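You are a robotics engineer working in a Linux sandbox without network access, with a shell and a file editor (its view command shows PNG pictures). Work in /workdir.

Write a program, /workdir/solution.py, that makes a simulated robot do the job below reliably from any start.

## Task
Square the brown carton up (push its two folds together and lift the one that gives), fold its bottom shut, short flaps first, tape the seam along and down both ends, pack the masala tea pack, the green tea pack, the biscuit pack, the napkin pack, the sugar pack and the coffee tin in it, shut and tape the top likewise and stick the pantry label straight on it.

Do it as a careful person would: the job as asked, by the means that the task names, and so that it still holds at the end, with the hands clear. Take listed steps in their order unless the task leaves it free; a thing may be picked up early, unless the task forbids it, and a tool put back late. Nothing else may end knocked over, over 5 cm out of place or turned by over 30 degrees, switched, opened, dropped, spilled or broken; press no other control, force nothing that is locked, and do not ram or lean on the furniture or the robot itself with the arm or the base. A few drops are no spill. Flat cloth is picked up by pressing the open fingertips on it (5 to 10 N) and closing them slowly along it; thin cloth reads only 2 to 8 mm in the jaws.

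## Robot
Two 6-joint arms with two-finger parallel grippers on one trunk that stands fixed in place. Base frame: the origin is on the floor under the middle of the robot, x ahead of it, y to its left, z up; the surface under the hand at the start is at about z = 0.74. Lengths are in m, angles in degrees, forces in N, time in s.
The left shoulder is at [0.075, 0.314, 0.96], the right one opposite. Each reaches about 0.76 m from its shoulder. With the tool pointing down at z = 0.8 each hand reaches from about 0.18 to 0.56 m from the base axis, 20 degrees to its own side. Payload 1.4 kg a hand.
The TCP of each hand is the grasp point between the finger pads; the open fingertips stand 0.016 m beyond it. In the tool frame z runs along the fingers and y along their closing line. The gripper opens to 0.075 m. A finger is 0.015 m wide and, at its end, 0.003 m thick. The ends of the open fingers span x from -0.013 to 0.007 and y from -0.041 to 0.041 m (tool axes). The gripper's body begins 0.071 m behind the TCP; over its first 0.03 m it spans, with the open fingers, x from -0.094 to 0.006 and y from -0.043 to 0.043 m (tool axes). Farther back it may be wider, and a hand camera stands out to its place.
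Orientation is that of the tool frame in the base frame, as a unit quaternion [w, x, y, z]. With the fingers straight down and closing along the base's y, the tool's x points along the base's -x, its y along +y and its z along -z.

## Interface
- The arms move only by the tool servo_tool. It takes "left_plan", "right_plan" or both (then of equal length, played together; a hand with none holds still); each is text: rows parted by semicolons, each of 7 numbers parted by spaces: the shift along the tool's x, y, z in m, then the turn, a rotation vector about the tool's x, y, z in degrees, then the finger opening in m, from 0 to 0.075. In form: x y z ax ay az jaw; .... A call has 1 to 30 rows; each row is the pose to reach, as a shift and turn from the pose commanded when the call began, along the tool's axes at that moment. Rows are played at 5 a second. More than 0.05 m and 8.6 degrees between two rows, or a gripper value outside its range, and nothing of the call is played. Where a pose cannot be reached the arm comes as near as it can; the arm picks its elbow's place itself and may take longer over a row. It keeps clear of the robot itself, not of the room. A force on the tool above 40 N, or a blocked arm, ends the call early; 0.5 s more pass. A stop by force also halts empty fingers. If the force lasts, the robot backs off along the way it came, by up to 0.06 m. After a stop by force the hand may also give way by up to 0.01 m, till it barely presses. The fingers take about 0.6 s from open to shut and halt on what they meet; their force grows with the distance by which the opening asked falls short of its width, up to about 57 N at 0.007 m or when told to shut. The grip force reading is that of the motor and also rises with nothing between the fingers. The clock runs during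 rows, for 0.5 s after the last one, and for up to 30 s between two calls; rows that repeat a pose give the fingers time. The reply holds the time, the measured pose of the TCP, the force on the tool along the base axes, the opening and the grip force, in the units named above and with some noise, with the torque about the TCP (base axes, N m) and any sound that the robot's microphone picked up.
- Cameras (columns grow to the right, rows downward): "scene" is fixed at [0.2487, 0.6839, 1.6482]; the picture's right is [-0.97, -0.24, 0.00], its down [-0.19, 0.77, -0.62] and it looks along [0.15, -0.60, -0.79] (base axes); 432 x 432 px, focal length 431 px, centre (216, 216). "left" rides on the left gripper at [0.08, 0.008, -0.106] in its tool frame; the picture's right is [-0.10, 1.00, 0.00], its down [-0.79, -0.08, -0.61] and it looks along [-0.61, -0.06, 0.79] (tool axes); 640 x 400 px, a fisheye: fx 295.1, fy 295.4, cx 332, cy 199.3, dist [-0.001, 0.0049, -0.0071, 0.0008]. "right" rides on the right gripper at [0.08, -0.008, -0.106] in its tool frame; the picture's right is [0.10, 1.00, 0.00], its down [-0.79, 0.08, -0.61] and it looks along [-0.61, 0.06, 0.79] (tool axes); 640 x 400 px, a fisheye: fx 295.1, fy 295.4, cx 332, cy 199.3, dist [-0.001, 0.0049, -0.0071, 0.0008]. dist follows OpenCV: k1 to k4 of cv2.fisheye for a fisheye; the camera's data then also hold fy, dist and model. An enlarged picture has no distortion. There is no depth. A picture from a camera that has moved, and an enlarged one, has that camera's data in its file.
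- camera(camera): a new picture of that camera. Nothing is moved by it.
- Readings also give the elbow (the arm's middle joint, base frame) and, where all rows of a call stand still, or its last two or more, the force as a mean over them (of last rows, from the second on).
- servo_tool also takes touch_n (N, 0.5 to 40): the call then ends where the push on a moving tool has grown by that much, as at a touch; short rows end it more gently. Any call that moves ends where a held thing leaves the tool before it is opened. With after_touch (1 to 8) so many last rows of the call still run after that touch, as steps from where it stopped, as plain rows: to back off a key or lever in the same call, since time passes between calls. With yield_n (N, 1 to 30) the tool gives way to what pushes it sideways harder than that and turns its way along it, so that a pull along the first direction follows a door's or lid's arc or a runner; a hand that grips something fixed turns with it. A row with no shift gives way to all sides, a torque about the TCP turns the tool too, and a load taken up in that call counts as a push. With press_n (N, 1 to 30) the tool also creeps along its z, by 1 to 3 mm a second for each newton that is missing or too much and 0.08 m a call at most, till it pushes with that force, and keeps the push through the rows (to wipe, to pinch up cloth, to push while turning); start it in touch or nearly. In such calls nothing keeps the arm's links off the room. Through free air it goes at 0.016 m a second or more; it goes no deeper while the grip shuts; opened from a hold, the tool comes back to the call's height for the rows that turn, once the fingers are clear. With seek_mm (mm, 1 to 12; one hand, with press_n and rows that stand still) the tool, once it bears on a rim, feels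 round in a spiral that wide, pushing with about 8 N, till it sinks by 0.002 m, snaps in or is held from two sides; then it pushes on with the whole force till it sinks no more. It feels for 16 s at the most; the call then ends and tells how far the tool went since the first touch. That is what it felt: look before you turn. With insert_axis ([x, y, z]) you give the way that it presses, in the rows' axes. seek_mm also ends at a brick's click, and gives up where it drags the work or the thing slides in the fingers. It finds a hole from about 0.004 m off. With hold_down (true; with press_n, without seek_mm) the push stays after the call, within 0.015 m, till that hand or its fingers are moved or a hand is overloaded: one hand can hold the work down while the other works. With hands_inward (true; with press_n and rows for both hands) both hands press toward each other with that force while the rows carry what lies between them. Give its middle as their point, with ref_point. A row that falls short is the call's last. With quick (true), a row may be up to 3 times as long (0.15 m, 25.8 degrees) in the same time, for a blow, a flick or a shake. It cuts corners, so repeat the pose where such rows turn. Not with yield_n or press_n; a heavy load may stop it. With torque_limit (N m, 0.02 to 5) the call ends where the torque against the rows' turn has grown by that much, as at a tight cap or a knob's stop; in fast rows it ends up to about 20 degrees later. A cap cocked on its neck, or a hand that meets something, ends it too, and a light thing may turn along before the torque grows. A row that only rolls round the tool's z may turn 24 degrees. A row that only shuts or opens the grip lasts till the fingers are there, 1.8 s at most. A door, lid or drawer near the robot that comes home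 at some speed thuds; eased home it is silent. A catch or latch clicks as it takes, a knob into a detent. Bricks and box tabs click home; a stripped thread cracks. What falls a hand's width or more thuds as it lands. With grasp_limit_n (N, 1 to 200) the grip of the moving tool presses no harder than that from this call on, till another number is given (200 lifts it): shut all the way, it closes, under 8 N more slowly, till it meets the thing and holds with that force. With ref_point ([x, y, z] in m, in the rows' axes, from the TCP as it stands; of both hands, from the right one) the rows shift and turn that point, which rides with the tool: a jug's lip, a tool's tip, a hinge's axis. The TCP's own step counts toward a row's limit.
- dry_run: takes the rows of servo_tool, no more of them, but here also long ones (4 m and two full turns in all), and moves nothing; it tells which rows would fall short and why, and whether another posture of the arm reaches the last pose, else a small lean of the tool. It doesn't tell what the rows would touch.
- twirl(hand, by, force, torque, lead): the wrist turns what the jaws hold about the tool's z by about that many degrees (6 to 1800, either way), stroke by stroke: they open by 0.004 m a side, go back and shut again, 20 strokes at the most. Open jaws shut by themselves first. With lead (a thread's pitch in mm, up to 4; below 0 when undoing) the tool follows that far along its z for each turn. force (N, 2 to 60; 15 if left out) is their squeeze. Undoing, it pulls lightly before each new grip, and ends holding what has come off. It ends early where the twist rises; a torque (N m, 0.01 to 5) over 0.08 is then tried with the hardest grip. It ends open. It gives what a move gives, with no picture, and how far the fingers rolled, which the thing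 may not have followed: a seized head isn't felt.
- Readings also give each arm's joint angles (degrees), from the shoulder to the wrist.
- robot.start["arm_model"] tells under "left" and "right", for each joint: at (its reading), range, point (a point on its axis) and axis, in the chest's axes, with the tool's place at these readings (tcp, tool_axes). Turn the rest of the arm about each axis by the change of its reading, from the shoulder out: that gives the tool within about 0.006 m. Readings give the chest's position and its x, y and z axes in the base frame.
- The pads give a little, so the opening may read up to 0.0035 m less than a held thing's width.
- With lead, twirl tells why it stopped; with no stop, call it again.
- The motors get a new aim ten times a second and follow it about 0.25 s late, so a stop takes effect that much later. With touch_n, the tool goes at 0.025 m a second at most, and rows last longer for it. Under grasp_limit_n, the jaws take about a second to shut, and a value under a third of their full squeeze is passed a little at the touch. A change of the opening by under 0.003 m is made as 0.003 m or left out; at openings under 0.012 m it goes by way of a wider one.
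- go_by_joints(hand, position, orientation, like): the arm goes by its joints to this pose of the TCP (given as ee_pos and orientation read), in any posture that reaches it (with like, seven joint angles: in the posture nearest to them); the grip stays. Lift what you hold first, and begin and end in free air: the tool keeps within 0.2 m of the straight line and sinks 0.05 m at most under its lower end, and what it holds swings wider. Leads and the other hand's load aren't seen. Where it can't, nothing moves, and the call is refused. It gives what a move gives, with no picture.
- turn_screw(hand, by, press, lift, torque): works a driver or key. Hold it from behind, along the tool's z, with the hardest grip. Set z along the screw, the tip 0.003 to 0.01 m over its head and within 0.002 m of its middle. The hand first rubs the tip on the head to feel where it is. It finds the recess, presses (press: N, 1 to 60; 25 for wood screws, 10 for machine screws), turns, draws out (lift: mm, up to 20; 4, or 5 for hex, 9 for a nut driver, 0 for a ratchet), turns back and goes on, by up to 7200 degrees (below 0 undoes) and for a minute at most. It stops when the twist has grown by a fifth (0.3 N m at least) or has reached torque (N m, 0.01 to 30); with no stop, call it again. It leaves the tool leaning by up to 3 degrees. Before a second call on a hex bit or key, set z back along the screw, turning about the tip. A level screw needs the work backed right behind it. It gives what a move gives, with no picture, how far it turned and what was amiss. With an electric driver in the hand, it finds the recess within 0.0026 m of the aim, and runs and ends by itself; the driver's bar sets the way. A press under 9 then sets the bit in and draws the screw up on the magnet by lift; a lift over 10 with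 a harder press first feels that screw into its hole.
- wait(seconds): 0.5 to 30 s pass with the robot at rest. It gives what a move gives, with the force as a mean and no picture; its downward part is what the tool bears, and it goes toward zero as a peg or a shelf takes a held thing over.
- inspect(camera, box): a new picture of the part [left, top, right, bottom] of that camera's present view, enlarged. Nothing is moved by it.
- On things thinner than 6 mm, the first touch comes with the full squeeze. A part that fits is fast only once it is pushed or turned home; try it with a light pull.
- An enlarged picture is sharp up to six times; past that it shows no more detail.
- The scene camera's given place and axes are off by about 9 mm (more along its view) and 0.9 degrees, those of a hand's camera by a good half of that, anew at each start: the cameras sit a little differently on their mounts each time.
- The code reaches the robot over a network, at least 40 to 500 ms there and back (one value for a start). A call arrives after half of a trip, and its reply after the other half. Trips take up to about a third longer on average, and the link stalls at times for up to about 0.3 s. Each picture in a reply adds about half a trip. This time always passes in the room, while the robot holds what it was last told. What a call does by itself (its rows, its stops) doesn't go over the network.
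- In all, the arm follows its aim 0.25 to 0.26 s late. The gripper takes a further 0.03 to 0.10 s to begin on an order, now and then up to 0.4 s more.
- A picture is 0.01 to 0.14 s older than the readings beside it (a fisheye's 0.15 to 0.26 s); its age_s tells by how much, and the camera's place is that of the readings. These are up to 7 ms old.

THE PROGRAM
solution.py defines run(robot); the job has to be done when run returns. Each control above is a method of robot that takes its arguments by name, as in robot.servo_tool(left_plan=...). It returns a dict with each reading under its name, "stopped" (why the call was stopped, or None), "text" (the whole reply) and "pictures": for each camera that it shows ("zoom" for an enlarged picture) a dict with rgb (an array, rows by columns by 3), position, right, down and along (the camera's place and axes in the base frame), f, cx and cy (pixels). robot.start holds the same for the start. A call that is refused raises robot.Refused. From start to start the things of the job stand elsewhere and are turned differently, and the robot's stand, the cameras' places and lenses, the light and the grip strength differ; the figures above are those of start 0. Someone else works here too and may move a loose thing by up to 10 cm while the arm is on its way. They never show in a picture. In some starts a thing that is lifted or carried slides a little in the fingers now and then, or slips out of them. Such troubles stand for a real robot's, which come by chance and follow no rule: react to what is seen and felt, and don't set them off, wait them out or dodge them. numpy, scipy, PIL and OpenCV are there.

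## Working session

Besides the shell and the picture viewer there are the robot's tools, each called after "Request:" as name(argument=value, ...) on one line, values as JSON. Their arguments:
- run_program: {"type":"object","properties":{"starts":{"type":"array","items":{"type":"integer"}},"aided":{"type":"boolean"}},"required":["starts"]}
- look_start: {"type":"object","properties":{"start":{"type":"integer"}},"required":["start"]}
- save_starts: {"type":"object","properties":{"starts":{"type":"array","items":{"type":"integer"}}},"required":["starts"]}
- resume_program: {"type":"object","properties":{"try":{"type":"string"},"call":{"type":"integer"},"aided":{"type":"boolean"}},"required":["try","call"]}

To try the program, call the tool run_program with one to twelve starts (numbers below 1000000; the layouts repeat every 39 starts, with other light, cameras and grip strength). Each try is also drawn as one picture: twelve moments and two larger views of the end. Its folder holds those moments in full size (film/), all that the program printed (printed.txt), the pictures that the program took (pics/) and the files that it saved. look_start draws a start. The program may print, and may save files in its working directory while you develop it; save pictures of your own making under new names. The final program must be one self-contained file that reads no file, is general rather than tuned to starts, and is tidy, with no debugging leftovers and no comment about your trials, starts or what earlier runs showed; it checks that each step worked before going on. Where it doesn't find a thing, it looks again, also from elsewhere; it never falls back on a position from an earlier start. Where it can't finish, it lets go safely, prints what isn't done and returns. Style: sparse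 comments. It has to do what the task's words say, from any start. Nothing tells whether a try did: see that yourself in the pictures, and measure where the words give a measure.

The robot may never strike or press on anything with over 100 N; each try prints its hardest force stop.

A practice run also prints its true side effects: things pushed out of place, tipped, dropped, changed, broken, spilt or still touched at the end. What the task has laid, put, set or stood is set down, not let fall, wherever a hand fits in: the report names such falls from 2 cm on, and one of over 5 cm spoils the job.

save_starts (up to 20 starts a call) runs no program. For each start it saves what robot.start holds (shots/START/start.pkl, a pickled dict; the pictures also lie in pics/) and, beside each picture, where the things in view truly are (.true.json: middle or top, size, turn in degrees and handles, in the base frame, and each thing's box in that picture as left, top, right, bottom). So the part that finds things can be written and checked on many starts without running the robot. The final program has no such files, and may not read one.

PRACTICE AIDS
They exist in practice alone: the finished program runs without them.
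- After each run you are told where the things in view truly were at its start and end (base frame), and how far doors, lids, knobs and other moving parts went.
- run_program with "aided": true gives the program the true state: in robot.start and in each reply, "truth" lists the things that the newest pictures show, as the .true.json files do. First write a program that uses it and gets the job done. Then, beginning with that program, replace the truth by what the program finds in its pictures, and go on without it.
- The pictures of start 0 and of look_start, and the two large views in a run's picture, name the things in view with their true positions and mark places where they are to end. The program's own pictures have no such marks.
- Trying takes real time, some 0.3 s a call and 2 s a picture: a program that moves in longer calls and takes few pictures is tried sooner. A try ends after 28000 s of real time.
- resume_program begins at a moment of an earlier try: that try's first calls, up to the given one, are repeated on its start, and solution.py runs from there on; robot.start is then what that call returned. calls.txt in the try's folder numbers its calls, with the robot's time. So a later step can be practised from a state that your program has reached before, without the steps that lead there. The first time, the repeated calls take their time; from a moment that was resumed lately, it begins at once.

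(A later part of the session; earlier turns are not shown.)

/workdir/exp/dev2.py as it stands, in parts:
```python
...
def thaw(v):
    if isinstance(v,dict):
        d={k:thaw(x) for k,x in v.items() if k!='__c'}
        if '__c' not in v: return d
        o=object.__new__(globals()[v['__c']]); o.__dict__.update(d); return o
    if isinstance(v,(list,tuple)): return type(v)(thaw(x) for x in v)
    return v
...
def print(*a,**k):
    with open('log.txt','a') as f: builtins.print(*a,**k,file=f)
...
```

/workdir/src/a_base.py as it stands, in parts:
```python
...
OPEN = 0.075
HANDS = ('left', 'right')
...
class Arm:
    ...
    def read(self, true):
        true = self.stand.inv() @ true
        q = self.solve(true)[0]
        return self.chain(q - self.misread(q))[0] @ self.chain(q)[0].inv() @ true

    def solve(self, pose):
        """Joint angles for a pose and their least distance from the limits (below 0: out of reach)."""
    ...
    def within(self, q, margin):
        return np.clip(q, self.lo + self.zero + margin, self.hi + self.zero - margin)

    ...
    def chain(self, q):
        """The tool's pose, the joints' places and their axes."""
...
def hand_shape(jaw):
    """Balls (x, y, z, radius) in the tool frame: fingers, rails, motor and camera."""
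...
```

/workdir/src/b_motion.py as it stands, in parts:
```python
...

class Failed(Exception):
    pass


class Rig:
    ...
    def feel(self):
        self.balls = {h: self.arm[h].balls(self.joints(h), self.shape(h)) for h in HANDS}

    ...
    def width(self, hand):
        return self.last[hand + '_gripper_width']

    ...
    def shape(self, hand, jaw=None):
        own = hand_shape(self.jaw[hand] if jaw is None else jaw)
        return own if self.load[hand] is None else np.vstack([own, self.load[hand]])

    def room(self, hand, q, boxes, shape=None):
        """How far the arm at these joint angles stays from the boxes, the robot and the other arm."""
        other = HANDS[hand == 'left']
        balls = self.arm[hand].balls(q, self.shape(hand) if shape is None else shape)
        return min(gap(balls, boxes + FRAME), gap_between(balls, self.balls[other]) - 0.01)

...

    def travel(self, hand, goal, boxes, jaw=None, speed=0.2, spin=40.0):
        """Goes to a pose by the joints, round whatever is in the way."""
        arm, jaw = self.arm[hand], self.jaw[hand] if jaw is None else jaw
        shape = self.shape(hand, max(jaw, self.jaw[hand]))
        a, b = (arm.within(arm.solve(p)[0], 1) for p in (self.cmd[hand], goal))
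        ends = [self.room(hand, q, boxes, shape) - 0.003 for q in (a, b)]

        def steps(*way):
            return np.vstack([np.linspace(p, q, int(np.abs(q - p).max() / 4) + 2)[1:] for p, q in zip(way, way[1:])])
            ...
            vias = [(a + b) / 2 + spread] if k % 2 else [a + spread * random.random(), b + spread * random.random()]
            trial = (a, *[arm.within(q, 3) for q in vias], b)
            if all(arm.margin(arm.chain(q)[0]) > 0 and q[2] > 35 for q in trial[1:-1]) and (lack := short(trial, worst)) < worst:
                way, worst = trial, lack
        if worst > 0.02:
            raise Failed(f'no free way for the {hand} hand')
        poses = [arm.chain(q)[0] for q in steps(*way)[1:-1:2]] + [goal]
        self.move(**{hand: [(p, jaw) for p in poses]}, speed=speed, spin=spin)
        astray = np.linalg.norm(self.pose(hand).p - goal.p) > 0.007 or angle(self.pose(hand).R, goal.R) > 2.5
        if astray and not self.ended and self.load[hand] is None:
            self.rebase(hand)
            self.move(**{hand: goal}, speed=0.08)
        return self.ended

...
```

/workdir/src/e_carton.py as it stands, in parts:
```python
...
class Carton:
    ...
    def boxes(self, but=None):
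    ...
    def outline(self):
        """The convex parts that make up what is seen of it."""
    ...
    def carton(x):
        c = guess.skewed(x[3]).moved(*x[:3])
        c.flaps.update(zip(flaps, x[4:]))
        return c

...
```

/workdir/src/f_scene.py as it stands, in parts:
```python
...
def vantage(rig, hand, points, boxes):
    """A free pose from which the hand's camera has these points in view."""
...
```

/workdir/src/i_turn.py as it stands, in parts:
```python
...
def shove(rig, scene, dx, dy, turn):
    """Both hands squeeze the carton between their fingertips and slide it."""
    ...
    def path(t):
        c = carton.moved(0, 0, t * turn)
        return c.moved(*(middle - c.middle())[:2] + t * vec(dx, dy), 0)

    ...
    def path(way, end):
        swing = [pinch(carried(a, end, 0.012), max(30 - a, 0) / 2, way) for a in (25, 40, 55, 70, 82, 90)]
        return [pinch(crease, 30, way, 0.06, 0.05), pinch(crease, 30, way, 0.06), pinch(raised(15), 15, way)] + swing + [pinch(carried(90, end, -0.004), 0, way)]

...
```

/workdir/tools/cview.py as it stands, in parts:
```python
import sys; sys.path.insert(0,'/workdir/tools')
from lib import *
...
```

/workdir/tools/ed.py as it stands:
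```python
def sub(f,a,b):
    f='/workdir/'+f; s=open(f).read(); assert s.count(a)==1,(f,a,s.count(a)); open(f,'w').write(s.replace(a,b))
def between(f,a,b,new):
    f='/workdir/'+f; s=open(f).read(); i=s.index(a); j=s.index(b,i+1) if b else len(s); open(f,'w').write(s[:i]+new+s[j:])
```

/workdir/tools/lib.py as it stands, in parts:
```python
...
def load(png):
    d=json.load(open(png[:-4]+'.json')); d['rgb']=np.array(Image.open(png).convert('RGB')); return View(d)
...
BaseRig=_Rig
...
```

```bash
cd /workdir && cat exp/dev.py exp/dev2.py tools/lib.py tools/log.sh
```

```text
# ---- dev
import pickle,os,glob
_Rig=Rig
def truth(r):
    t = r.get('truth') or []
    if isinstance(t, dict): t = t.get('things', t)
    return {x['name']: x for x in t}
def gun_truth(T):
    t=T['red tape gun']; R=rot(Z,t['yaw'])
    return Pose(np.array(t['centre'])+R@vec(0.037,0.0095,0),R)
def gun_full(g,T):
    t=T['red tape gun']; c,h=np.array(t['centre']),np.array(t['handles'][0])
    gy=g.pose('right').R[:,1]
    d=c-h
    gy=gy*np.sign(gy@d) if abs(gy@d)>0.006 else gy
    e=unit(d); n=unit(gy-e*(e@gy)); a=math.atan2(0.0175,0.093)
    gx=e*math.cos(a)-n*math.sin(a); gy=e*math.sin(a)+n*math.cos(a)
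    R=np.column_stack([gx,gy,np.cross(gx,gy)])
    return Pose(c+R@vec(0.037,0.0095,0),R)
def start_no(): return int(os.getcwd().split('start')[-1])
def theta(T):
    for n in ('left','right'):
        if f'brown carton {n} wall' in T: return T[f'brown carton {n} wall']['now']
    return 180-T['brown carton back wall']['now']
def wall_frames(th):
    t=0.00175; c,s=math.cos(math.radians(th)),math.sin(math.radians(th))
    e=vec(0,-c,s); n=vec(0,s,c); a=vec(0,-0.125,t); b=vec(0,0.125,t)
    return dict(front=(vec(0,0,0),Z,None), right=(a+0.085*e-t*n,n,a), left=(b+0.085*e+t*n,-n,b+0.17*e), back=(vec(0,0,t)+0.17*e+t*Z,-Z,a+0.17*e))
def carton_pose(T):
    """(pose of the front wall's centre, theta) from whatever parts are seen"""
    def fit(th):
        W=wall_frames(th); A,B=[],[]
        for n,t in T.items():
            w=n.split()[2:]
            if not n.startswith('brown carton') or w==['inside']: continue
            if not w: A.append(0*Z); B.append(t['centre']); continue
            c,nn,pv=W[w[0]]
            if w[1]=='wall': A+=[c,pv]; B+=[t['centre'],t['pivot']]; continue
            d=X if w[1]=='top' else -X; a=math.radians(t['now']); p=c+0.0505*d
            A+=[p,p+0.0425*(math.cos(a)*d+math.sin(a)*nn)]; B+=[t['pivot'],t['centre']]
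        A,B=np.array(A),np.array(B); R=Rotation.align_vectors(B-B.mean(0),A-A.mean(0))[0].as_matrix()
        P=Pose(B.mean(0)-R@A.mean(0),R); return P,np.abs(P@A-B).max()
    try: th=theta(T)
    except KeyError: th=min(np.arange(60,110,1.0),key=lambda a:fit(a)[1])
    return fit(th)[0],th
def carton_mid(T):
    P,th=carton_pose(T); W=wall_frames(th); return Pose(P@((W['left'][0]+W['right'][0])/2),P.R),th
def flaps(T):
    return ' '.join(''.join(w[0] for w in n.split()[2:4])+f"={t['now']:.0f}" for n,t in sorted(T.items()) if n.endswith('flap') and abs(t['now'])>1.5)
def cstate(T):
    try: M,th=carton_mid(T)
    except Exception as e: return 'unseen'
    return f"M {np.round(M.p,3).tolist()} rv {np.round(np.degrees(rotvec(M.R))).astype(int).tolist()} th {th:.0f} {flaps(T)}"


# ---- dev layer 2: logging robot, state snapshots
import time
def freeze(v):
    if isinstance(v,dict): return {k:freeze(x) for k,x in v.items()}
    if isinstance(v,(list,tuple)): return type(v)(freeze(x) for x in v)
    if type(v).__name__ in globals() and isinstance(globals()[type(v).__name__],type) and hasattr(v,'__dict__'):
        return {'__c':type(v).__name__,**{k:freeze(x) for k,x in v.__dict__.items() if k not in('robot','rig') and not callable(x)}}
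    return v
def thaw(v):
        d={k:thaw(x) for k,x in v.items() if k!='__c'}
        if '__c' not in v: return d
        o=object.__new__(globals()[v['__c']]); o.__dict__.update(d); return o
    if isinstance(v,(list,tuple)): return type(v)(thaw(x) for x in v)
    return v
class Spy:
    def __init__(s,robot): s.r=robot; s.start=robot.start; s.T=dict(truth(robot.start)); s.now=dict(s.T); s.n=0; s.t0=time.time()
    def __getattr__(s,k):
        f=getattr(s.r,k)
        if k=='Refused' or not callable(f): return f
        def call(**a):
            r=f(**a); s.n+=1; s.now=truth(r); s.T.update(s.now); return r
        return call
def mark(g,tag,*state):
    """snapshot for resuming: resume at the printed call"""
    g.wait(0.5) if hasattr(g,'wait') else setattr(g,'last',g.robot.wait(seconds=0.5))
    pickle.dump((g.last['clock'],g.robot.n,freeze((g,)+state)),open(f'mark_{tag}.pkl','wb'))
    print(f'[{tag} call {g.robot.n} t={g.last["clock"]:.0f} real {time.time()-g.robot.t0:.0f}]')
def restore(robot,run,tag):
    c,n,st=pickle.load(open(f'/workdir/runs/{run}/mark_{tag}.pkl','rb')); st=thaw(st); g=st[0]
    g.__dict__.setdefault('weight',dict.fromkeys(HANDS)); g.heard=''
    old={h:g.reading(h) for h in HANDS}; g.robot=Spy(robot); g.robot.n=n; g.last=robot.start
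    d=max(np.linalg.norm(g.reading(h).p-old[h].p) for h in HANDS)
    if d>0.002: print('RESUME MISMATCH',d)
    return st
def keepviews(g,tag,views):
    pickle.dump((freeze(views),dict(g.robot.T),g.grey,dict(g.robot.now)),open(f'views_{tag}.pkl','wb'))
def off(P,Q,per=360): return f"{np.round((P.p-Q.p)[:2]*1000).astype(int).tolist()} {wrap(yaw_of(P)-yaw_of(Q),per):.1f}"
def true_sheet(T):
    P=carton_pose({n:t for n,t in T.items()})[0]; return Pose([*P.p[:2],TABLE],rot(Z,yaw_of(P)))
def scene_errors(S,T):
    t=T['pantry label']; o=['label '+off(S.label,Pose(t['centre'],rot(Z,t['yaw']+90)),180),'gun '+off(S.gun,gun_truth(T))]
    if S.sheet is not None: o.append('sheet '+off(S.sheet,true_sheet(T),180))
    o+=[n[:3]+' '+off(P,Pose(T[n]['centre'],rot(Z,T[n]['yaw'])),180 if 'tin' not in n else .01) for n,P in S.goods.items()]
    print(' | '.join(o))
Rig=_Rig
def rp(g,tag):
    print(' ',tag,*[f"{h[0]} F{np.round(g.force(h)).astype(int).tolist()} w{g.width(h)}" for h in HANDS if np.linalg.norm(g.force(h))>2.5 or g.jaw[h]==0],cstate(g.robot.now),(g.ended or '')[:50])
def true_good(g,n):
    t=g.robot.T[n]; return Pose(t['centre'],rot(Z,t['yaw']))
def traced(name,say):
    f=globals()[name]
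    def w(*a,**k):
        r=f(*a,**k); s=say(r,*a,**k)
        if s: print(f't{a[0].last["clock"]:.0f} c{a[0].robot.n} {name}',s,(a[0].ended or '')[:60])
        return r
    globals()[name]=w
def carton_err(g,C):
    try: M,th=carton_mid(g.robot.now)
    except Exception: return 'unseen'
    y=M.R[:,1]; z=M.R[:,0]*np.sign(M.R[:,0]@C.pose.R[:,2]); y=y*np.sign(y@C.pose.R[:,1]); e=M.R@vec(0,-cosd(th),sind(th)); x=cross(y,z); e*=np.sign(e@x)
    return f"at {np.round(C.middle(),3).tolist()} yaw {C.yaw():.1f} err {np.round(1000*(C.middle()-M.p)).astype(int).tolist()} {wrap(C.yaw()-math.degrees(math.atan2(-y[0],y[1])),180):.1f} skew {C.skew:.1f}/{math.degrees(math.asin(e@y)):.1f} {[round(v) for v in C.flaps.values()]} {flaps(g.robot.now)}"
LOOKS=[]
_find_carton=find_carton
def find_carton(sight,guess,**k):
    r=_find_carton(sight,guess,**k); LOOKS.append(r[1])
    pickle.dump(freeze((sight.views,sight.grey,guess,k,r,SPY[0].now)),open(f'carton_{SPY[0].n:04d}.pkl','wb')); return r
SPY=[]
_si=Spy.__init__
def _init(s,robot): _si(s,robot); SPY[:]=[s]
Spy.__init__=_init
per=lambda n: .01 if n==TIN else 180
traced('see_good',lambda r,g,S,n,h: f"{n[:3]} {r} err {off(S.goods[n],true_good(g,n),per(n))}")
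traced('pick',lambda r,g,S,n,h,way: f"{n[:3]} {h} {way} {r is not None} w {g.width(h)} inhand {np.round(1000*(g.pose(h).inv()@true_good(g,n).p)).astype(int).tolist()} believed {r and np.round(1000*r.inv().p).astype(int).tolist()}")
traced('put',lambda r,g,S,n,h,grip,goal: f"{n[:3]} {r} {np.round(goal.p,3).tolist()} err {off(goal,true_good(g,n),per(n))}")
traced('drag',lambda r,g,S,n,h,R,goal: f"{n[:3]} {h} err {off(goal,true_good(g,n),per(n))}")
traced('see_sheet',lambda r,g,S: f"{np.round(r.p[:2],3).tolist()} {yaw_of(r):.0f} err {off(r,true_sheet(g.robot.now))}")
traced('see_carton',lambda r,g,S,**k: f"q{LOOKS[-1]:.2f} "+carton_err(g,r))
def grip_truth(g):
    return gun_full(g,g.robot.T).inv()@g.pose('right')
def gs(g,S,tag,grip):
    s=''
    if 'red tape gun' in g.robot.now:
        G=gun_full(g,g.robot.now); P=G.inv()@g.pose('right')
        s=f"a{math.degrees(math.atan2(P.R[0,2],-P.R[2,2])):.0f} tcp{np.round(1000*P.p).astype(int).tolist()}"
        try:
            O=Pose(carton_mid(g.robot.T)[0].p+HIGH/2*Z,S.carton.pose.R); s+=f" true{np.round(1000*(O.inv()@(G@ROLLER))).astype(int).tolist()} C{np.round(1000*O.p).astype(int).tolist()}"
        except Exception: pass
    print(' ',tag,s,'F',np.round(g.force('right')).astype(int).tolist(),g.heard,(g.ended or '')[:90]); g.heard=''
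traced('grasp_gun',lambda r,g,S,grip: f"{r} w {g.width('right')} gun {np.round(S.gun.p,3).tolist()} {yaw_of(S.gun):.0f} err {off(S.gun,gun_truth(g.robot.T))}")
import traceback,builtins
_play=Rig.play
def _logged(g,rows,**k):
    r=_play(g,rows,**k)
    with open('trace.txt','a') as f: builtins.print(g.robot.n,f"t{g.last['clock']:.0f}",'>'.join([s.name for s in traceback.extract_stack()[-6:-2] if s.name not in('w','<lambda>')][-2:]),*[f"{h[0]}{np.round(1000*g.pose(h).p).astype(int).tolist()}F{np.round(g.force(h)).astype(int).tolist()}w{1000*g.width(h):.0f}".replace(' ','') for h in rows],cstate(g.robot.now),file=f)
    if r: print(f'STOP c{g.robot.n}',[f.name for f in traceback.extract_stack()[-5:-2]],r.replace('approached as far as the arm can','')[:170],[g.joints(h).round().astype(int).tolist() for h in rows])
    return r
Rig.play=_logged
def print(*a,**k):
    with open('log.txt','a') as f: builtins.print(*a,**k,file=f)
def resumed(robot):
    s=robot.start; best=None
    for f in sorted(glob.glob(f'/workdir/runs/*_start{start_no()}/marks.txt'),reverse=True):
        for line in open(f):
            tag,call,clock,*p=line.split()
            d=abs(float(clock)-s['clock'])*.002+np.abs(np.array(p,float)-(s['left_ee_pos']+s['right_ee_pos'])).max()
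            if best is None or d<best[0]-2e-4: best=(d,f.split('/')[-2],tag)
    print('resume',best); return best[2],restore(robot,*best[1:])
_mark=mark
def mark(g,tag,*state):
    _mark(g,tag,*state)
    with open('marks.txt','a') as f: builtins.print(tag,g.robot.n,g.last['clock'],*g.last['left_ee_pos'],*g.last['right_ee_pos'],file=f)
_calibrate=calibrate
def calibrate(g,views,touches=()):
    if touches and SPY: pickle.dump(freeze((g,views,touches,g.robot.T)),open('stock.pkl','wb'))
    return _calibrate(g,views,touches)
def drive(robot,steps,stop=None):
    """steps: list of (tag, function(rig, scene))"""
    tag='stock'
    try:
        if robot.start.get('clock'): tag,(g,S)=resumed(robot)
        else:
            g=Rig(Spy(robot)); S=take_stock(g); scene_errors(S,g.robot.T); mark(g,'stock',S)
        tags=['stock']+[t for t,_ in steps]
        for tag,f in steps[tags.index(tag):]:
            f(g,S); mark(g,tag,S)
            if tag==stop: break
        builtins.print('ok',tag)
    except Exception as e:
        print([(f.name,f.line[:60]) for f in traceback.extract_tb(e.__traceback__)[-3:]],repr(e)); builtins.print('FAILED',tag,repr(e)[:150])
import glob,json,sys,pickle,os
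from PIL import Image
src=''.join(open(f).read() for f in sorted(glob.glob('/workdir/src/*.py')))+open('/workdir/exp/dev.py').read()+open('/workdir/exp/dev2.py').read()
exec(compile(src,'lib','exec'))
def load(png):
    d=json.load(open(png[:-4]+'.json')); d['rgb']=np.array(Image.open(png).convert('RGB')); return View(d)
def save(a,f='/tmp/m.png'): Image.fromarray(np.asarray(a,np.uint8)).save(f)
def lastrun(): return sorted(glob.glob('/workdir/runs/*'))[-1]
def truths(s):
    T={}
    for c in ['scene','right','left']:
        for t in json.load(open(f'/workdir/shots/{s}/pics/000_{c}.true.json'))['things']: T[t['name']]=t
    return T
def start(s): return pickle.load(open(f'/workdir/shots/{s}/start.pkl','rb'))
S0=start(0)
ARM={h:Arm(S0['arm_model'][h],np.array(S0['chest position'])) for h in HANDS}
ITEMS=['masala tea pack','green tea pack','biscuit pack','napkin pack','sugar pack','coffee tin']
def carton0(s):
    T=truths(s)
    if 'brown carton' in T: c=T['brown carton']; return Pose([*c['centre'][:2],TABLE],rot(Z,c['yaw']+90))
    for n,off in (('left wall',(0,.04)),('back wall',(0,-.17))):
        t=T.get('brown carton '+n)
        if t:
            R=rot(Z,math.degrees(math.atan2(-t['axis'][1],-t['axis'][0]))); return Pose(vec(*t['centre'][:2],TABLE)-R@vec(*off,0),R)
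def surveyed(run):
    """offline rig, calibrated views, seen points, truth"""
    S,pics,T=pickle.load(open(f'/workdir/runs/{run}/survey.pkl','rb'))
    class Rb: start=S
    g=_Rig(Rb); views=[]
    for h,p,jaw in pics[:14]:
        v=View(p); v.hand,v.jaw,v.read=h,jaw,v.pose@g.given[h].inv(); views.append(g.place(v))
    f=f'/workdir/runs/{run}/calib.pkl'
    if os.path.exists(f):
        z,m,pts=pickle.load(open(f,'rb'))
        for h in HANDS: g.arm[h].zero=z[h]; g.mount[h]=Pose(*m[h])
        for v in views: g.place(v)
    else:
        pts=calibrate(g,views); pickle.dump(({h:g.arm[h].zero for h in HANDS},{h:(g.mount[h].p,g.mount[h].R) for h in HANDS},pts),open(f,'wb'))
    return g,views,pts,T
def boxlines(im,v,P,half,col=(255,0,255),k=1):
    c=np.array(list(itertools.product((-1,1),repeat=3)))*half
    for i,j in itertools.combinations(range(8),2):
        if (c[i]!=c[j]).sum()==1: cv2.polylines(im,[np.round((v.project(P@np.linspace(c[i],c[j],8))+.5)*k*8-4).astype(np.int32)],False,col,1,cv2.LINE_AA,3)
def grid(ims,cols):
    ims=list(ims)+[0*ims[0]]*(-len(ims)%cols); return np.vstack([np.hstack(ims[k:k+cols]) for k in range(0,len(ims),cols)])
import builtins; print=builtins.print
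np.set_printoptions(suppress=True,linewidth=200,precision=3)
BaseRig=_Rig
def stocked(run):
    """offline rig, calibrated views, points, truth from either kind of survey"""
    f=f'/workdir/runs/{run}/stocked.pkl'
    if os.path.exists(f): return thaw(pickle.load(open(f,'rb')))
    if os.path.exists(f'/workdir/runs/{run}/stock.pkl'):
        g,views,touches,T=thaw(pickle.load(open(f'/workdir/runs/{run}/stock.pkl','rb'))); pts=calibrate(g,views,touches)
    else:
        g,views,pts,T=surveyed(run); g.grey={h:table_colour([v for v in views if v.hand==h]) for h in HANDS}
    pickle.dump(freeze((g,views,pts,T)),open(f,'wb')); return g,views,pts,T
#!/bin/bash
# log.sh [run] [pattern] : logs of the last (or given) run
r=${1:-$(ls /workdir/runs | tail -1 | cut -c1-3)}
for d in /workdir/runs/${r}*; do echo "== $(basename $d)"; grep -E "${2:-.}" $d/log.txt | tail -${3:-60} | cut -c1-${4:-210}; done
```

```bash
cd /workdir && cut -c1-230 runs/081_start22/trace.txt | tail -32; cat runs/081_start22/log.txt | cut -c1-220
```

```text
384 t844 meet>travel l[230,92,907]F[-2,2,0]w0 M [0.363, -0.012, 0.875] rv [33, 86, -33] th 88 bb=90 fb=90 lb=90 rb=90
385 t848 meet>travel l[259,81,883]F[-1,0,0]w0 M [0.363, -0.012, 0.875] rv [33, 86, -33] th 88 bb=90 fb=90 lb=90 rb=90
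386 t849 meet>travel l[263,78,887]F[0,0,0]w0 M [0.363, -0.012, 0.875] rv [33, 86, -33] th 88 bb=90 fb=90 lb=90 rb=90
387 t853 meet>travel r[443,-114,895]F[-5,0,0]w0 M [0.363, -0.012, 0.875] rv [33, 85, -33] th 88 bb=90 fb=90 lb=90 rb=90
388 t854 meet>travel r[435,-112,887]F[-6,0,0]w0 M [0.363, -0.012, 0.875] rv [33, 86, -33] th 88 bb=90 fb=90 lb=90 rb=90
389 t856 bring>shove l[285,60,893]F[-3,4,1]w0 r[415,-94,883]F[-2,-2,1]w0 M [0.364, -0.015, 0.875] rv [34, 85, -34] th 88 bb=90 fb=90 lb=90 rb=90
390 t861 bring>shove l[425,36,898]F[2,3,0]w0 r[275,-96,887]F[1,-1,-2]w0 M [0.368, -0.034, 0.876] rv [104, 38, -105] th 88 bb=90 fb=90 lb=90 rb=90
391 t862 bring>shove l[452,57,895]F[-9,1,-1]w0 r[249,-115,885]F[1,2,0]w0 M [0.368, -0.033, 0.875] rv [104, 38, -104] th 88 bb=90 fb=90 lb=90 rb=90
392 t869 overview>travel l[177,124,1055]F[1,0,1]w75 M [0.368, -0.033, 0.875] rv [104, 38, -104] th 88 bb=90 fb=90 lb=90 rb=90
393 t874 overview>travel r[145,-133,1079]F[-1,-2,-4]w75 M [0.375, -0.025, 0.875] rv [105, 37, -105] th 88 bb=90 fb=90 lb=90 rb=90
396 t879 meet>travel l[214,68,979]F[-1,0,0]w0 M [0.375, -0.025, 0.876] rv [105, 37, -105] th 88 bb=90 fb=90 rb=90
397 t883 meet>travel l[283,81,934]F[-1,3,10]w0 M [0.389, -0.026, 0.876] rv [106, 35, -106] th 88 bb=90 fb=90 rb=90
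398 t884 meet>travel l[235,120,854]F[1,-1,1]w0 M [0.389, -0.026, 0.876] rv [106, 35, -106] th 88 bb=90 fb=90 rb=90
399 t890 meet>travel r[454,-145,938]F[-6,0,12]w0 M [0.4, -0.032, 0.886] rv [106, 40, -109] th 88 bb=90 fb=90 lb=90
400 t891 meet>travel r[489,-177,924]F[-1,-6,22]w0 M [0.436, -0.06, 0.91] rv [107, 57, -119] th 88 bb=90 fb=90 lb=90
401 t893 bring>shove l[263,94,859]F[-2,2,2]w0 r[445,-167,826]F[6,-1,-1]w0 M [0.427, -0.052, 0.868] rv [-56, -89, 87] th 88 bb=90 fb=90 lb=90 rb=90
402 t896 bring>shove l[324,129,848]F[-4,0,1]w0 r[339,-194,831]F[4,-1,-2]w0 M [0.427, -0.052, 0.869] rv [-56, -89, 87] th 88 bb=90 fb=90 lb=90 rb=90
403 t898 bring>shove l[329,168,844]F[-3,-2,1]w0 r[336,-233,828]F[0,1,-2]w0 M [0.427, -0.052, 0.869] rv [-56, -89, 87] th 88 bb=90 fb=90 lb=90 rb=90
404 t900 overview>travel l[248,126,992]F[0,1,1]w75 M [0.427, -0.052, 0.868] rv [-56, -89, 87] th 88 bb=90 fb=90 lb=90 rb=90
405 t902 overview>travel l[251,121,1024]F[-1,0,-1]w75 M [0.427, -0.052, 0.868] rv [-56, -89, 87] th 88 bb=90 fb=90 lb=90 rb=90
406 t904 overview>travel r[256,-129,946]F[-1,-2,-1]w75 M [0.402, -0.025, 0.869] rv [-68, -74, 71] th 88 bb=90 fb=90 lb=90 rb=90
407 t906 overview>travel r[249,-115,1007]F[-1,1,-2]w75 M [0.402, -0.025, 0.869] rv [-68, -74, 71] th 88 bb=90 fb=90 lb=90 rb=90
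410 t911 rest>travel l[309,458,1010]F[0,-1,-1]w75 M [0.402, -0.026, 0.868] rv [-69, -73, 71] th 88 bb=90 fb=90 rb=90
411 t914 rest>travel r[308,-461,1008]F[-1,5,-3]w75 M [0.404, -0.026, 0.869] rv [-70, -75, 70] th 85 bb=90 fb=90 rb=90
412 t919 look_round>travel l[248,-40,1109]F[-2,4,-4]w75 M [0.402, -0.026, 0.868] rv [-69, -74, 71] th 88 bb=90 rb=90
414 t921 look_round>travel l[398,-20,1080]F[-7,6,-6]w75 M [0.402, -0.026, 0.868] rv [-69, -73, 71] th 88 bb=90 fb=90 rb=90
416 t924 look_round>travel l[229,240,1021]F[2,-2,2]w75 M [0.402, -0.026, 0.868] rv [-69, -74, 71] th 88 rb=90
418 t927 look_round>travel l[308,461,1010]F[0,2,2]w75 M [0.402, -0.026, 0.868] rv [-69, -73, 71] th 88 bb=90 fb=90 rb=90
420 t932 look_round>travel r[250,39,1105]F[-1,-2,-1]w75 M [0.402, -0.026, 0.868] rv [-69, -73, 71] th 88 bb=90 fb=90 rb=90
422 t934 look_round>travel r[401,22,1074]F[-7,-5,-5]w75 M [0.402, -0.026, 0.868] rv [-69, -73, 71] th 88 bb=90 fb=90 rb=90
424 t937 look_round>travel r[231,-238,1019]F[2,1,2]w75 M [0.402, -0.025, 0.869] rv [-68, -74, 71] th 88 bb=90 fb=90 lb=90 rb=90
426 t940 look_round>travel r[309,-459,1011]F[0,2,0]w75 M [0.402, -0.026, 0.868] rv [-69, -73, 71] th 88 bb=90 fb=90 rb=90
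resume (np.float64(0.00040000000000001146), '080_start22', 'strip1')
t839 c383 see_carton q0.78 at [0.351, -0.014, 0.876] yaw -43.2 err [-12, -2, 0] -0.7 skew -4.0/-1.7 [92, 89, 86, 86] bb=90 fb=90 lb=90 rb=90 
t874 c395 see_carton q0.81 at [0.367, -0.031, 0.876] yaw -141.0 err [-8, -6, 0] 0.5 skew -4.0/-1.7 [92, 89, 86, 86] bb=90 fb=90 lb=90 rb=90 
[('bring', 'see_carton(rig, scene, **free)'), ('w', 'r=f(*a,**k); s=say(r,*a,**k)'), ('see_carton', "raise Failed('the carton does not stand as it should')")] Failed('the carton does not stand as it should')
```

```bash
cd /workdir && cat tools/ed.py && cat > /tmp/p.py <<'EOF'
import sys; sys.path.insert(0,'/workdir/tools')
from ed import *
between('src/b_motion.py','    def travel(self','        astray =','''    def route(self, hand, a, b, room, margin):
        """Joint angles that lead from a to b and keep this margin, or less near the ends. Two trees grow toward each other."""
        arm, random = self.arm[hand], np.random.default_rng(0)
        ends = [(q, room(q) - 0.003) for q in (a, b)]

        def toward(p, q):
            t, length, last = 0.0, np.abs(q - p) @ SWEEP + 1e-9, p
            while last is not q:
                here = q if t >= 1 else p + t * (q - p)
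                spare = room(here) - min(margin, *[least + 0.1 * np.abs(here - end) @ SWEEP for end, least in ends])
                if spare < 0:
                    break
                last, t = here, t + (spare + 0.008) / length
            return last

        def grow(tree, q):
            way = min(tree, key=lambda way: np.abs(way[-1] - q) @ SWEEP)
            tree.append(way + [toward(way[-1], q)])
            return tree[-1]

        if toward(a, b) is b:
            return [a, b]
        trees = [[[a]], [[b]]]
        for k in range(600):
            spread = 8 + k / 8
            q = arm.within(a + (b - a) * random.random() + spread * (random.normal(size=6) * (0.6, 0.7, 0.7, 1, 1, 1) - (0, 0.4, 0.3, 0, 0, 0)), 3)
            if q[2] < 35 or np.abs(arm.solve(arm.chain(q)[0])[0] - q).max() > 1:
                continue
            first = grow(trees[k % 2], q)
            second = grow(trees[1 - k % 2], first[-1])
            if second[-1] is first[-1]:
                way = (first + second[-2::-1])[::1 - k % 2 * 2]
                for _ in range(2):
                    way = [p + t * (q - p) for p, q in zip(way, way[1:]) for t in (0, 1 / 3, 2 / 3)] + [b]
                    short = [way[0]]
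                    while len(way) > 1:
                        way = way[next((i for i in range(len(way) - 1, 1, -1) if toward(way[0], way[i]) is way[i]), 1):]
                        short.append(way[0])
                    way = short
                return way
        return None

    def travel(self, hand, goal, boxes, jaw=None, speed=0.2, spin=40.0):
        """Goes to a pose by the joints, round whatever is in the way."""
        arm, jaw = self.arm[hand], self.jaw[hand] if jaw is None else jaw
        shape = self.shape(hand, max(jaw, self.jaw[hand]))
        a, b = (arm.within(arm.solve(p)[0], 1) for p in (self.cmd[hand], goal))
        ways = (self.route(hand, a, b, lambda q: self.room(hand, q, boxes, shape), margin) for margin in (0.03, 0.02, 0.012))
        way = next(filter(None, ways), None)
        if way is None:
            raise Failed(f'no free way for the {hand} hand')
        poses = []
        for p, q in zip(way, way[1:]):
            poses += [arm.chain(r)[0] for r in np.linspace(p, q, int(np.abs(q - p).max() / 7) + 2)[1:]]
            poses.append(poses[-1])
        self.move(**{hand: [(p, jaw) for p in poses[:-2] + [goal]]}, speed=speed, spin=spin)
''')
sub('src/b_motion.py','\n\nclass Failed','''SWEEP = np.radians([0.55, 0.55, 0.5, 0.28, 0.22, 0.11])

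\nclass Failed''')
EOF
python3 /tmp/p.py; sed -n 1,12p src/b_motion.py; grep -n "astray" src/b_motion.py; cat > tools/t_route.py <<'EOF'
exec(open('/workdir/tools/lib.py').read())
c,n,st=pickle.load(open('/workdir/runs/080_start22/mark_strip1.pkl','rb')); g,S=thaw(st)
class Fake:
    pass
def fake(g):
    log=[]
    def move(left=None,right=None,**k):
        for h,p in (('left',left),('right',right)):
            if p is None: continue
            for w in (p if isinstance(p,list) else [p]):
                if isinstance(w,tuple): g.cmd[h],g.jaw[h]=w
                elif isinstance(w,Pose): g.cmd[h]=w
                else: g.jaw[h]=w
                log.append((h,g.cmd[h]))
        g.feel()
    g.move=move; g.pose=lambda h:g.cmd[h]; g.rebase=lambda h:None
    return log
if __name__=='__main__':
    log=fake(g); _r=BaseRig.route
    def route(s,hand,a,b,room,m):
        t=time.time(); w=_r(s,hand,a,b,room,m)
        print(hand,m,w and len(w),f'{time.time()-t:.1f}s',w and round(1000*min(room(q) for p,r in zip(w,w[1:]) for q in np.linspace(p,r,40))),[round(1000*room(q)) for q in (a,b)],w and round(sum(np.abs(p-r)@SWEEP for p,r in zip(w,w[1:])),2),round(np.abs(a-b)@SWEEP,2)); return w
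    BaseRig.route=route
    for turn in (-45,-90,-45):
        shove(g,S,0,0,turn)
        for h in HANDS: g.travel(h,vantage(g,h,np.vstack(S.carton.outline()),S.boxes()),S.boxes(),jaw=OPEN)
EOF
python3 tools/t_route.py
```

```text
def sub(f,a,b):
    f='/workdir/'+f; s=open(f).read(); assert s.count(a)==1,(f,a,s.count(a)); open(f,'w').write(s.replace(a,b))
def between(f,a,b,new):
    f='/workdir/'+f; s=open(f).read(); i=s.index(a); j=s.index(b,i+1) if b else len(s); open(f,'w').write(s[:i]+new+s[j:])


FRAME = [(Pose([0.5, 0, TABLE - 0.1]), vec(0.45, 1, 0.1)), (Pose([0.0, 0, 0.872]), vec(0.158, 0.45, 0.023)),
         (Pose([-0.04, 0, 1.3]), vec(0.03, 0.04, 0.5))] + [(Pose([0.06, y, 0.95]), vec(0.05, 0.05, 0.06)) for y in (0.3, -0.3)]
SWEEP = np.radians([0.55, 0.55, 0.5, 0.28, 0.22, 0.11])


class Failed(Exception):
    pass


class Rig:
181:        astray = np.linalg.norm(self.pose(hand).p - goal.p) > 0.007 or angle(self.pose(hand).R, goal.R) > 2.5
182:        if astray and not self.ended and self.load[hand] is None:
left 0.03 3 0.2s 24 [101, 24] 1.5 1.49
right 0.03 3 0.3s -2 [74, 0] 1.43 0.84
left 0.03 3 0.2s 29 [29, 125] 1.5 1.45
right 0.03 None 1.8s None [1, 47] None 0.87
right 0.02 None 1.8s None [1, 47] None 0.87
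right 0.012 None 1.8s None [1, 47] None 0.87Traceback (most recent call last):
  File "/workdir/tools/t_route.py", line 26, in <module>
    for h in HANDS: g.travel(h,vantage(g,h,np.vstack(S.carton.outline()),S.boxes()),S.boxes(),jaw=OPEN)
                    ~~~~~~~~^^^^^^^^^^^^^^^^^^^^^^^^^^^^^^^^^^^^^^^^^^^^^^^^^^^^^^^^^^^^^^^^^^^^^^^^^^^
  File "lib", line 457, in travel
Failed: no free way for the right hand
```

```bash
cd /workdir && cat > /tmp/p.py <<'EOF'
import sys; sys.path.insert(0,'/workdir/tools')
from ed import *
sub('src/b_motion.py',"        shape = self.shape(hand, max(jaw, self.jaw[hand]))\n","        narrow = min(jaw, self.jaw[hand])\n        shape = self.shape(hand, narrow)\n")
sub('src/b_motion.py',"self.move(**{hand: [(p, jaw) for p in poses[:-2] + [goal]]}, speed=speed, spin=spin)","self.move(**{hand: [(p, narrow) for p in poses[:-2] + [goal]] + [jaw] * (jaw > narrow)}, speed=speed, spin=spin)")
between('src/b_motion.py',"        own = hand_shape(","\n    def room","""        if self.load[hand] is None:
            return hand_shape(self.jaw[hand] if jaw is None else jaw)
        return np.vstack([hand_shape(round(self.width(hand), 3)), self.load[hand]])
""")
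sub('src/b_motion.py',"        self.sent, ","        self.sent, ") if False else None
EOF
python3 /tmp/p.py; python3 tools/t_route.py
```

```text
left 0.03 3 0.3s 25 [101, 25] 1.5 1.49
right 0.03 3 0.1s 25 [77, 25] 0.91 0.84
left 0.03 3 0.2s 30 [30, 132] 1.82 1.45
right 0.03 3 0.3s 20 [20, 47] 0.97 0.87
left 0.03 3 0.4s 25 [59, 25] 1.97 1.78
right 0.03 3 0.2s 25 [47, 25] 1.79 1.62
left 0.03 3 0.3s 30 [30, 52] 2.76 2.59
right 0.03 4 0.3s 30 [30, 67] 1.89 1.79
left 0.03 3 0.4s 25 [52, 25] 1.51 1.51
right 0.03 3 0.2s 25 [67, 25] 2.59 2.29
left 0.03 3 0.1s 30 [30, 86] 0.83 0.61
right 0.03 3 0.2s 30 [30, 44] 1.32 1.29
```

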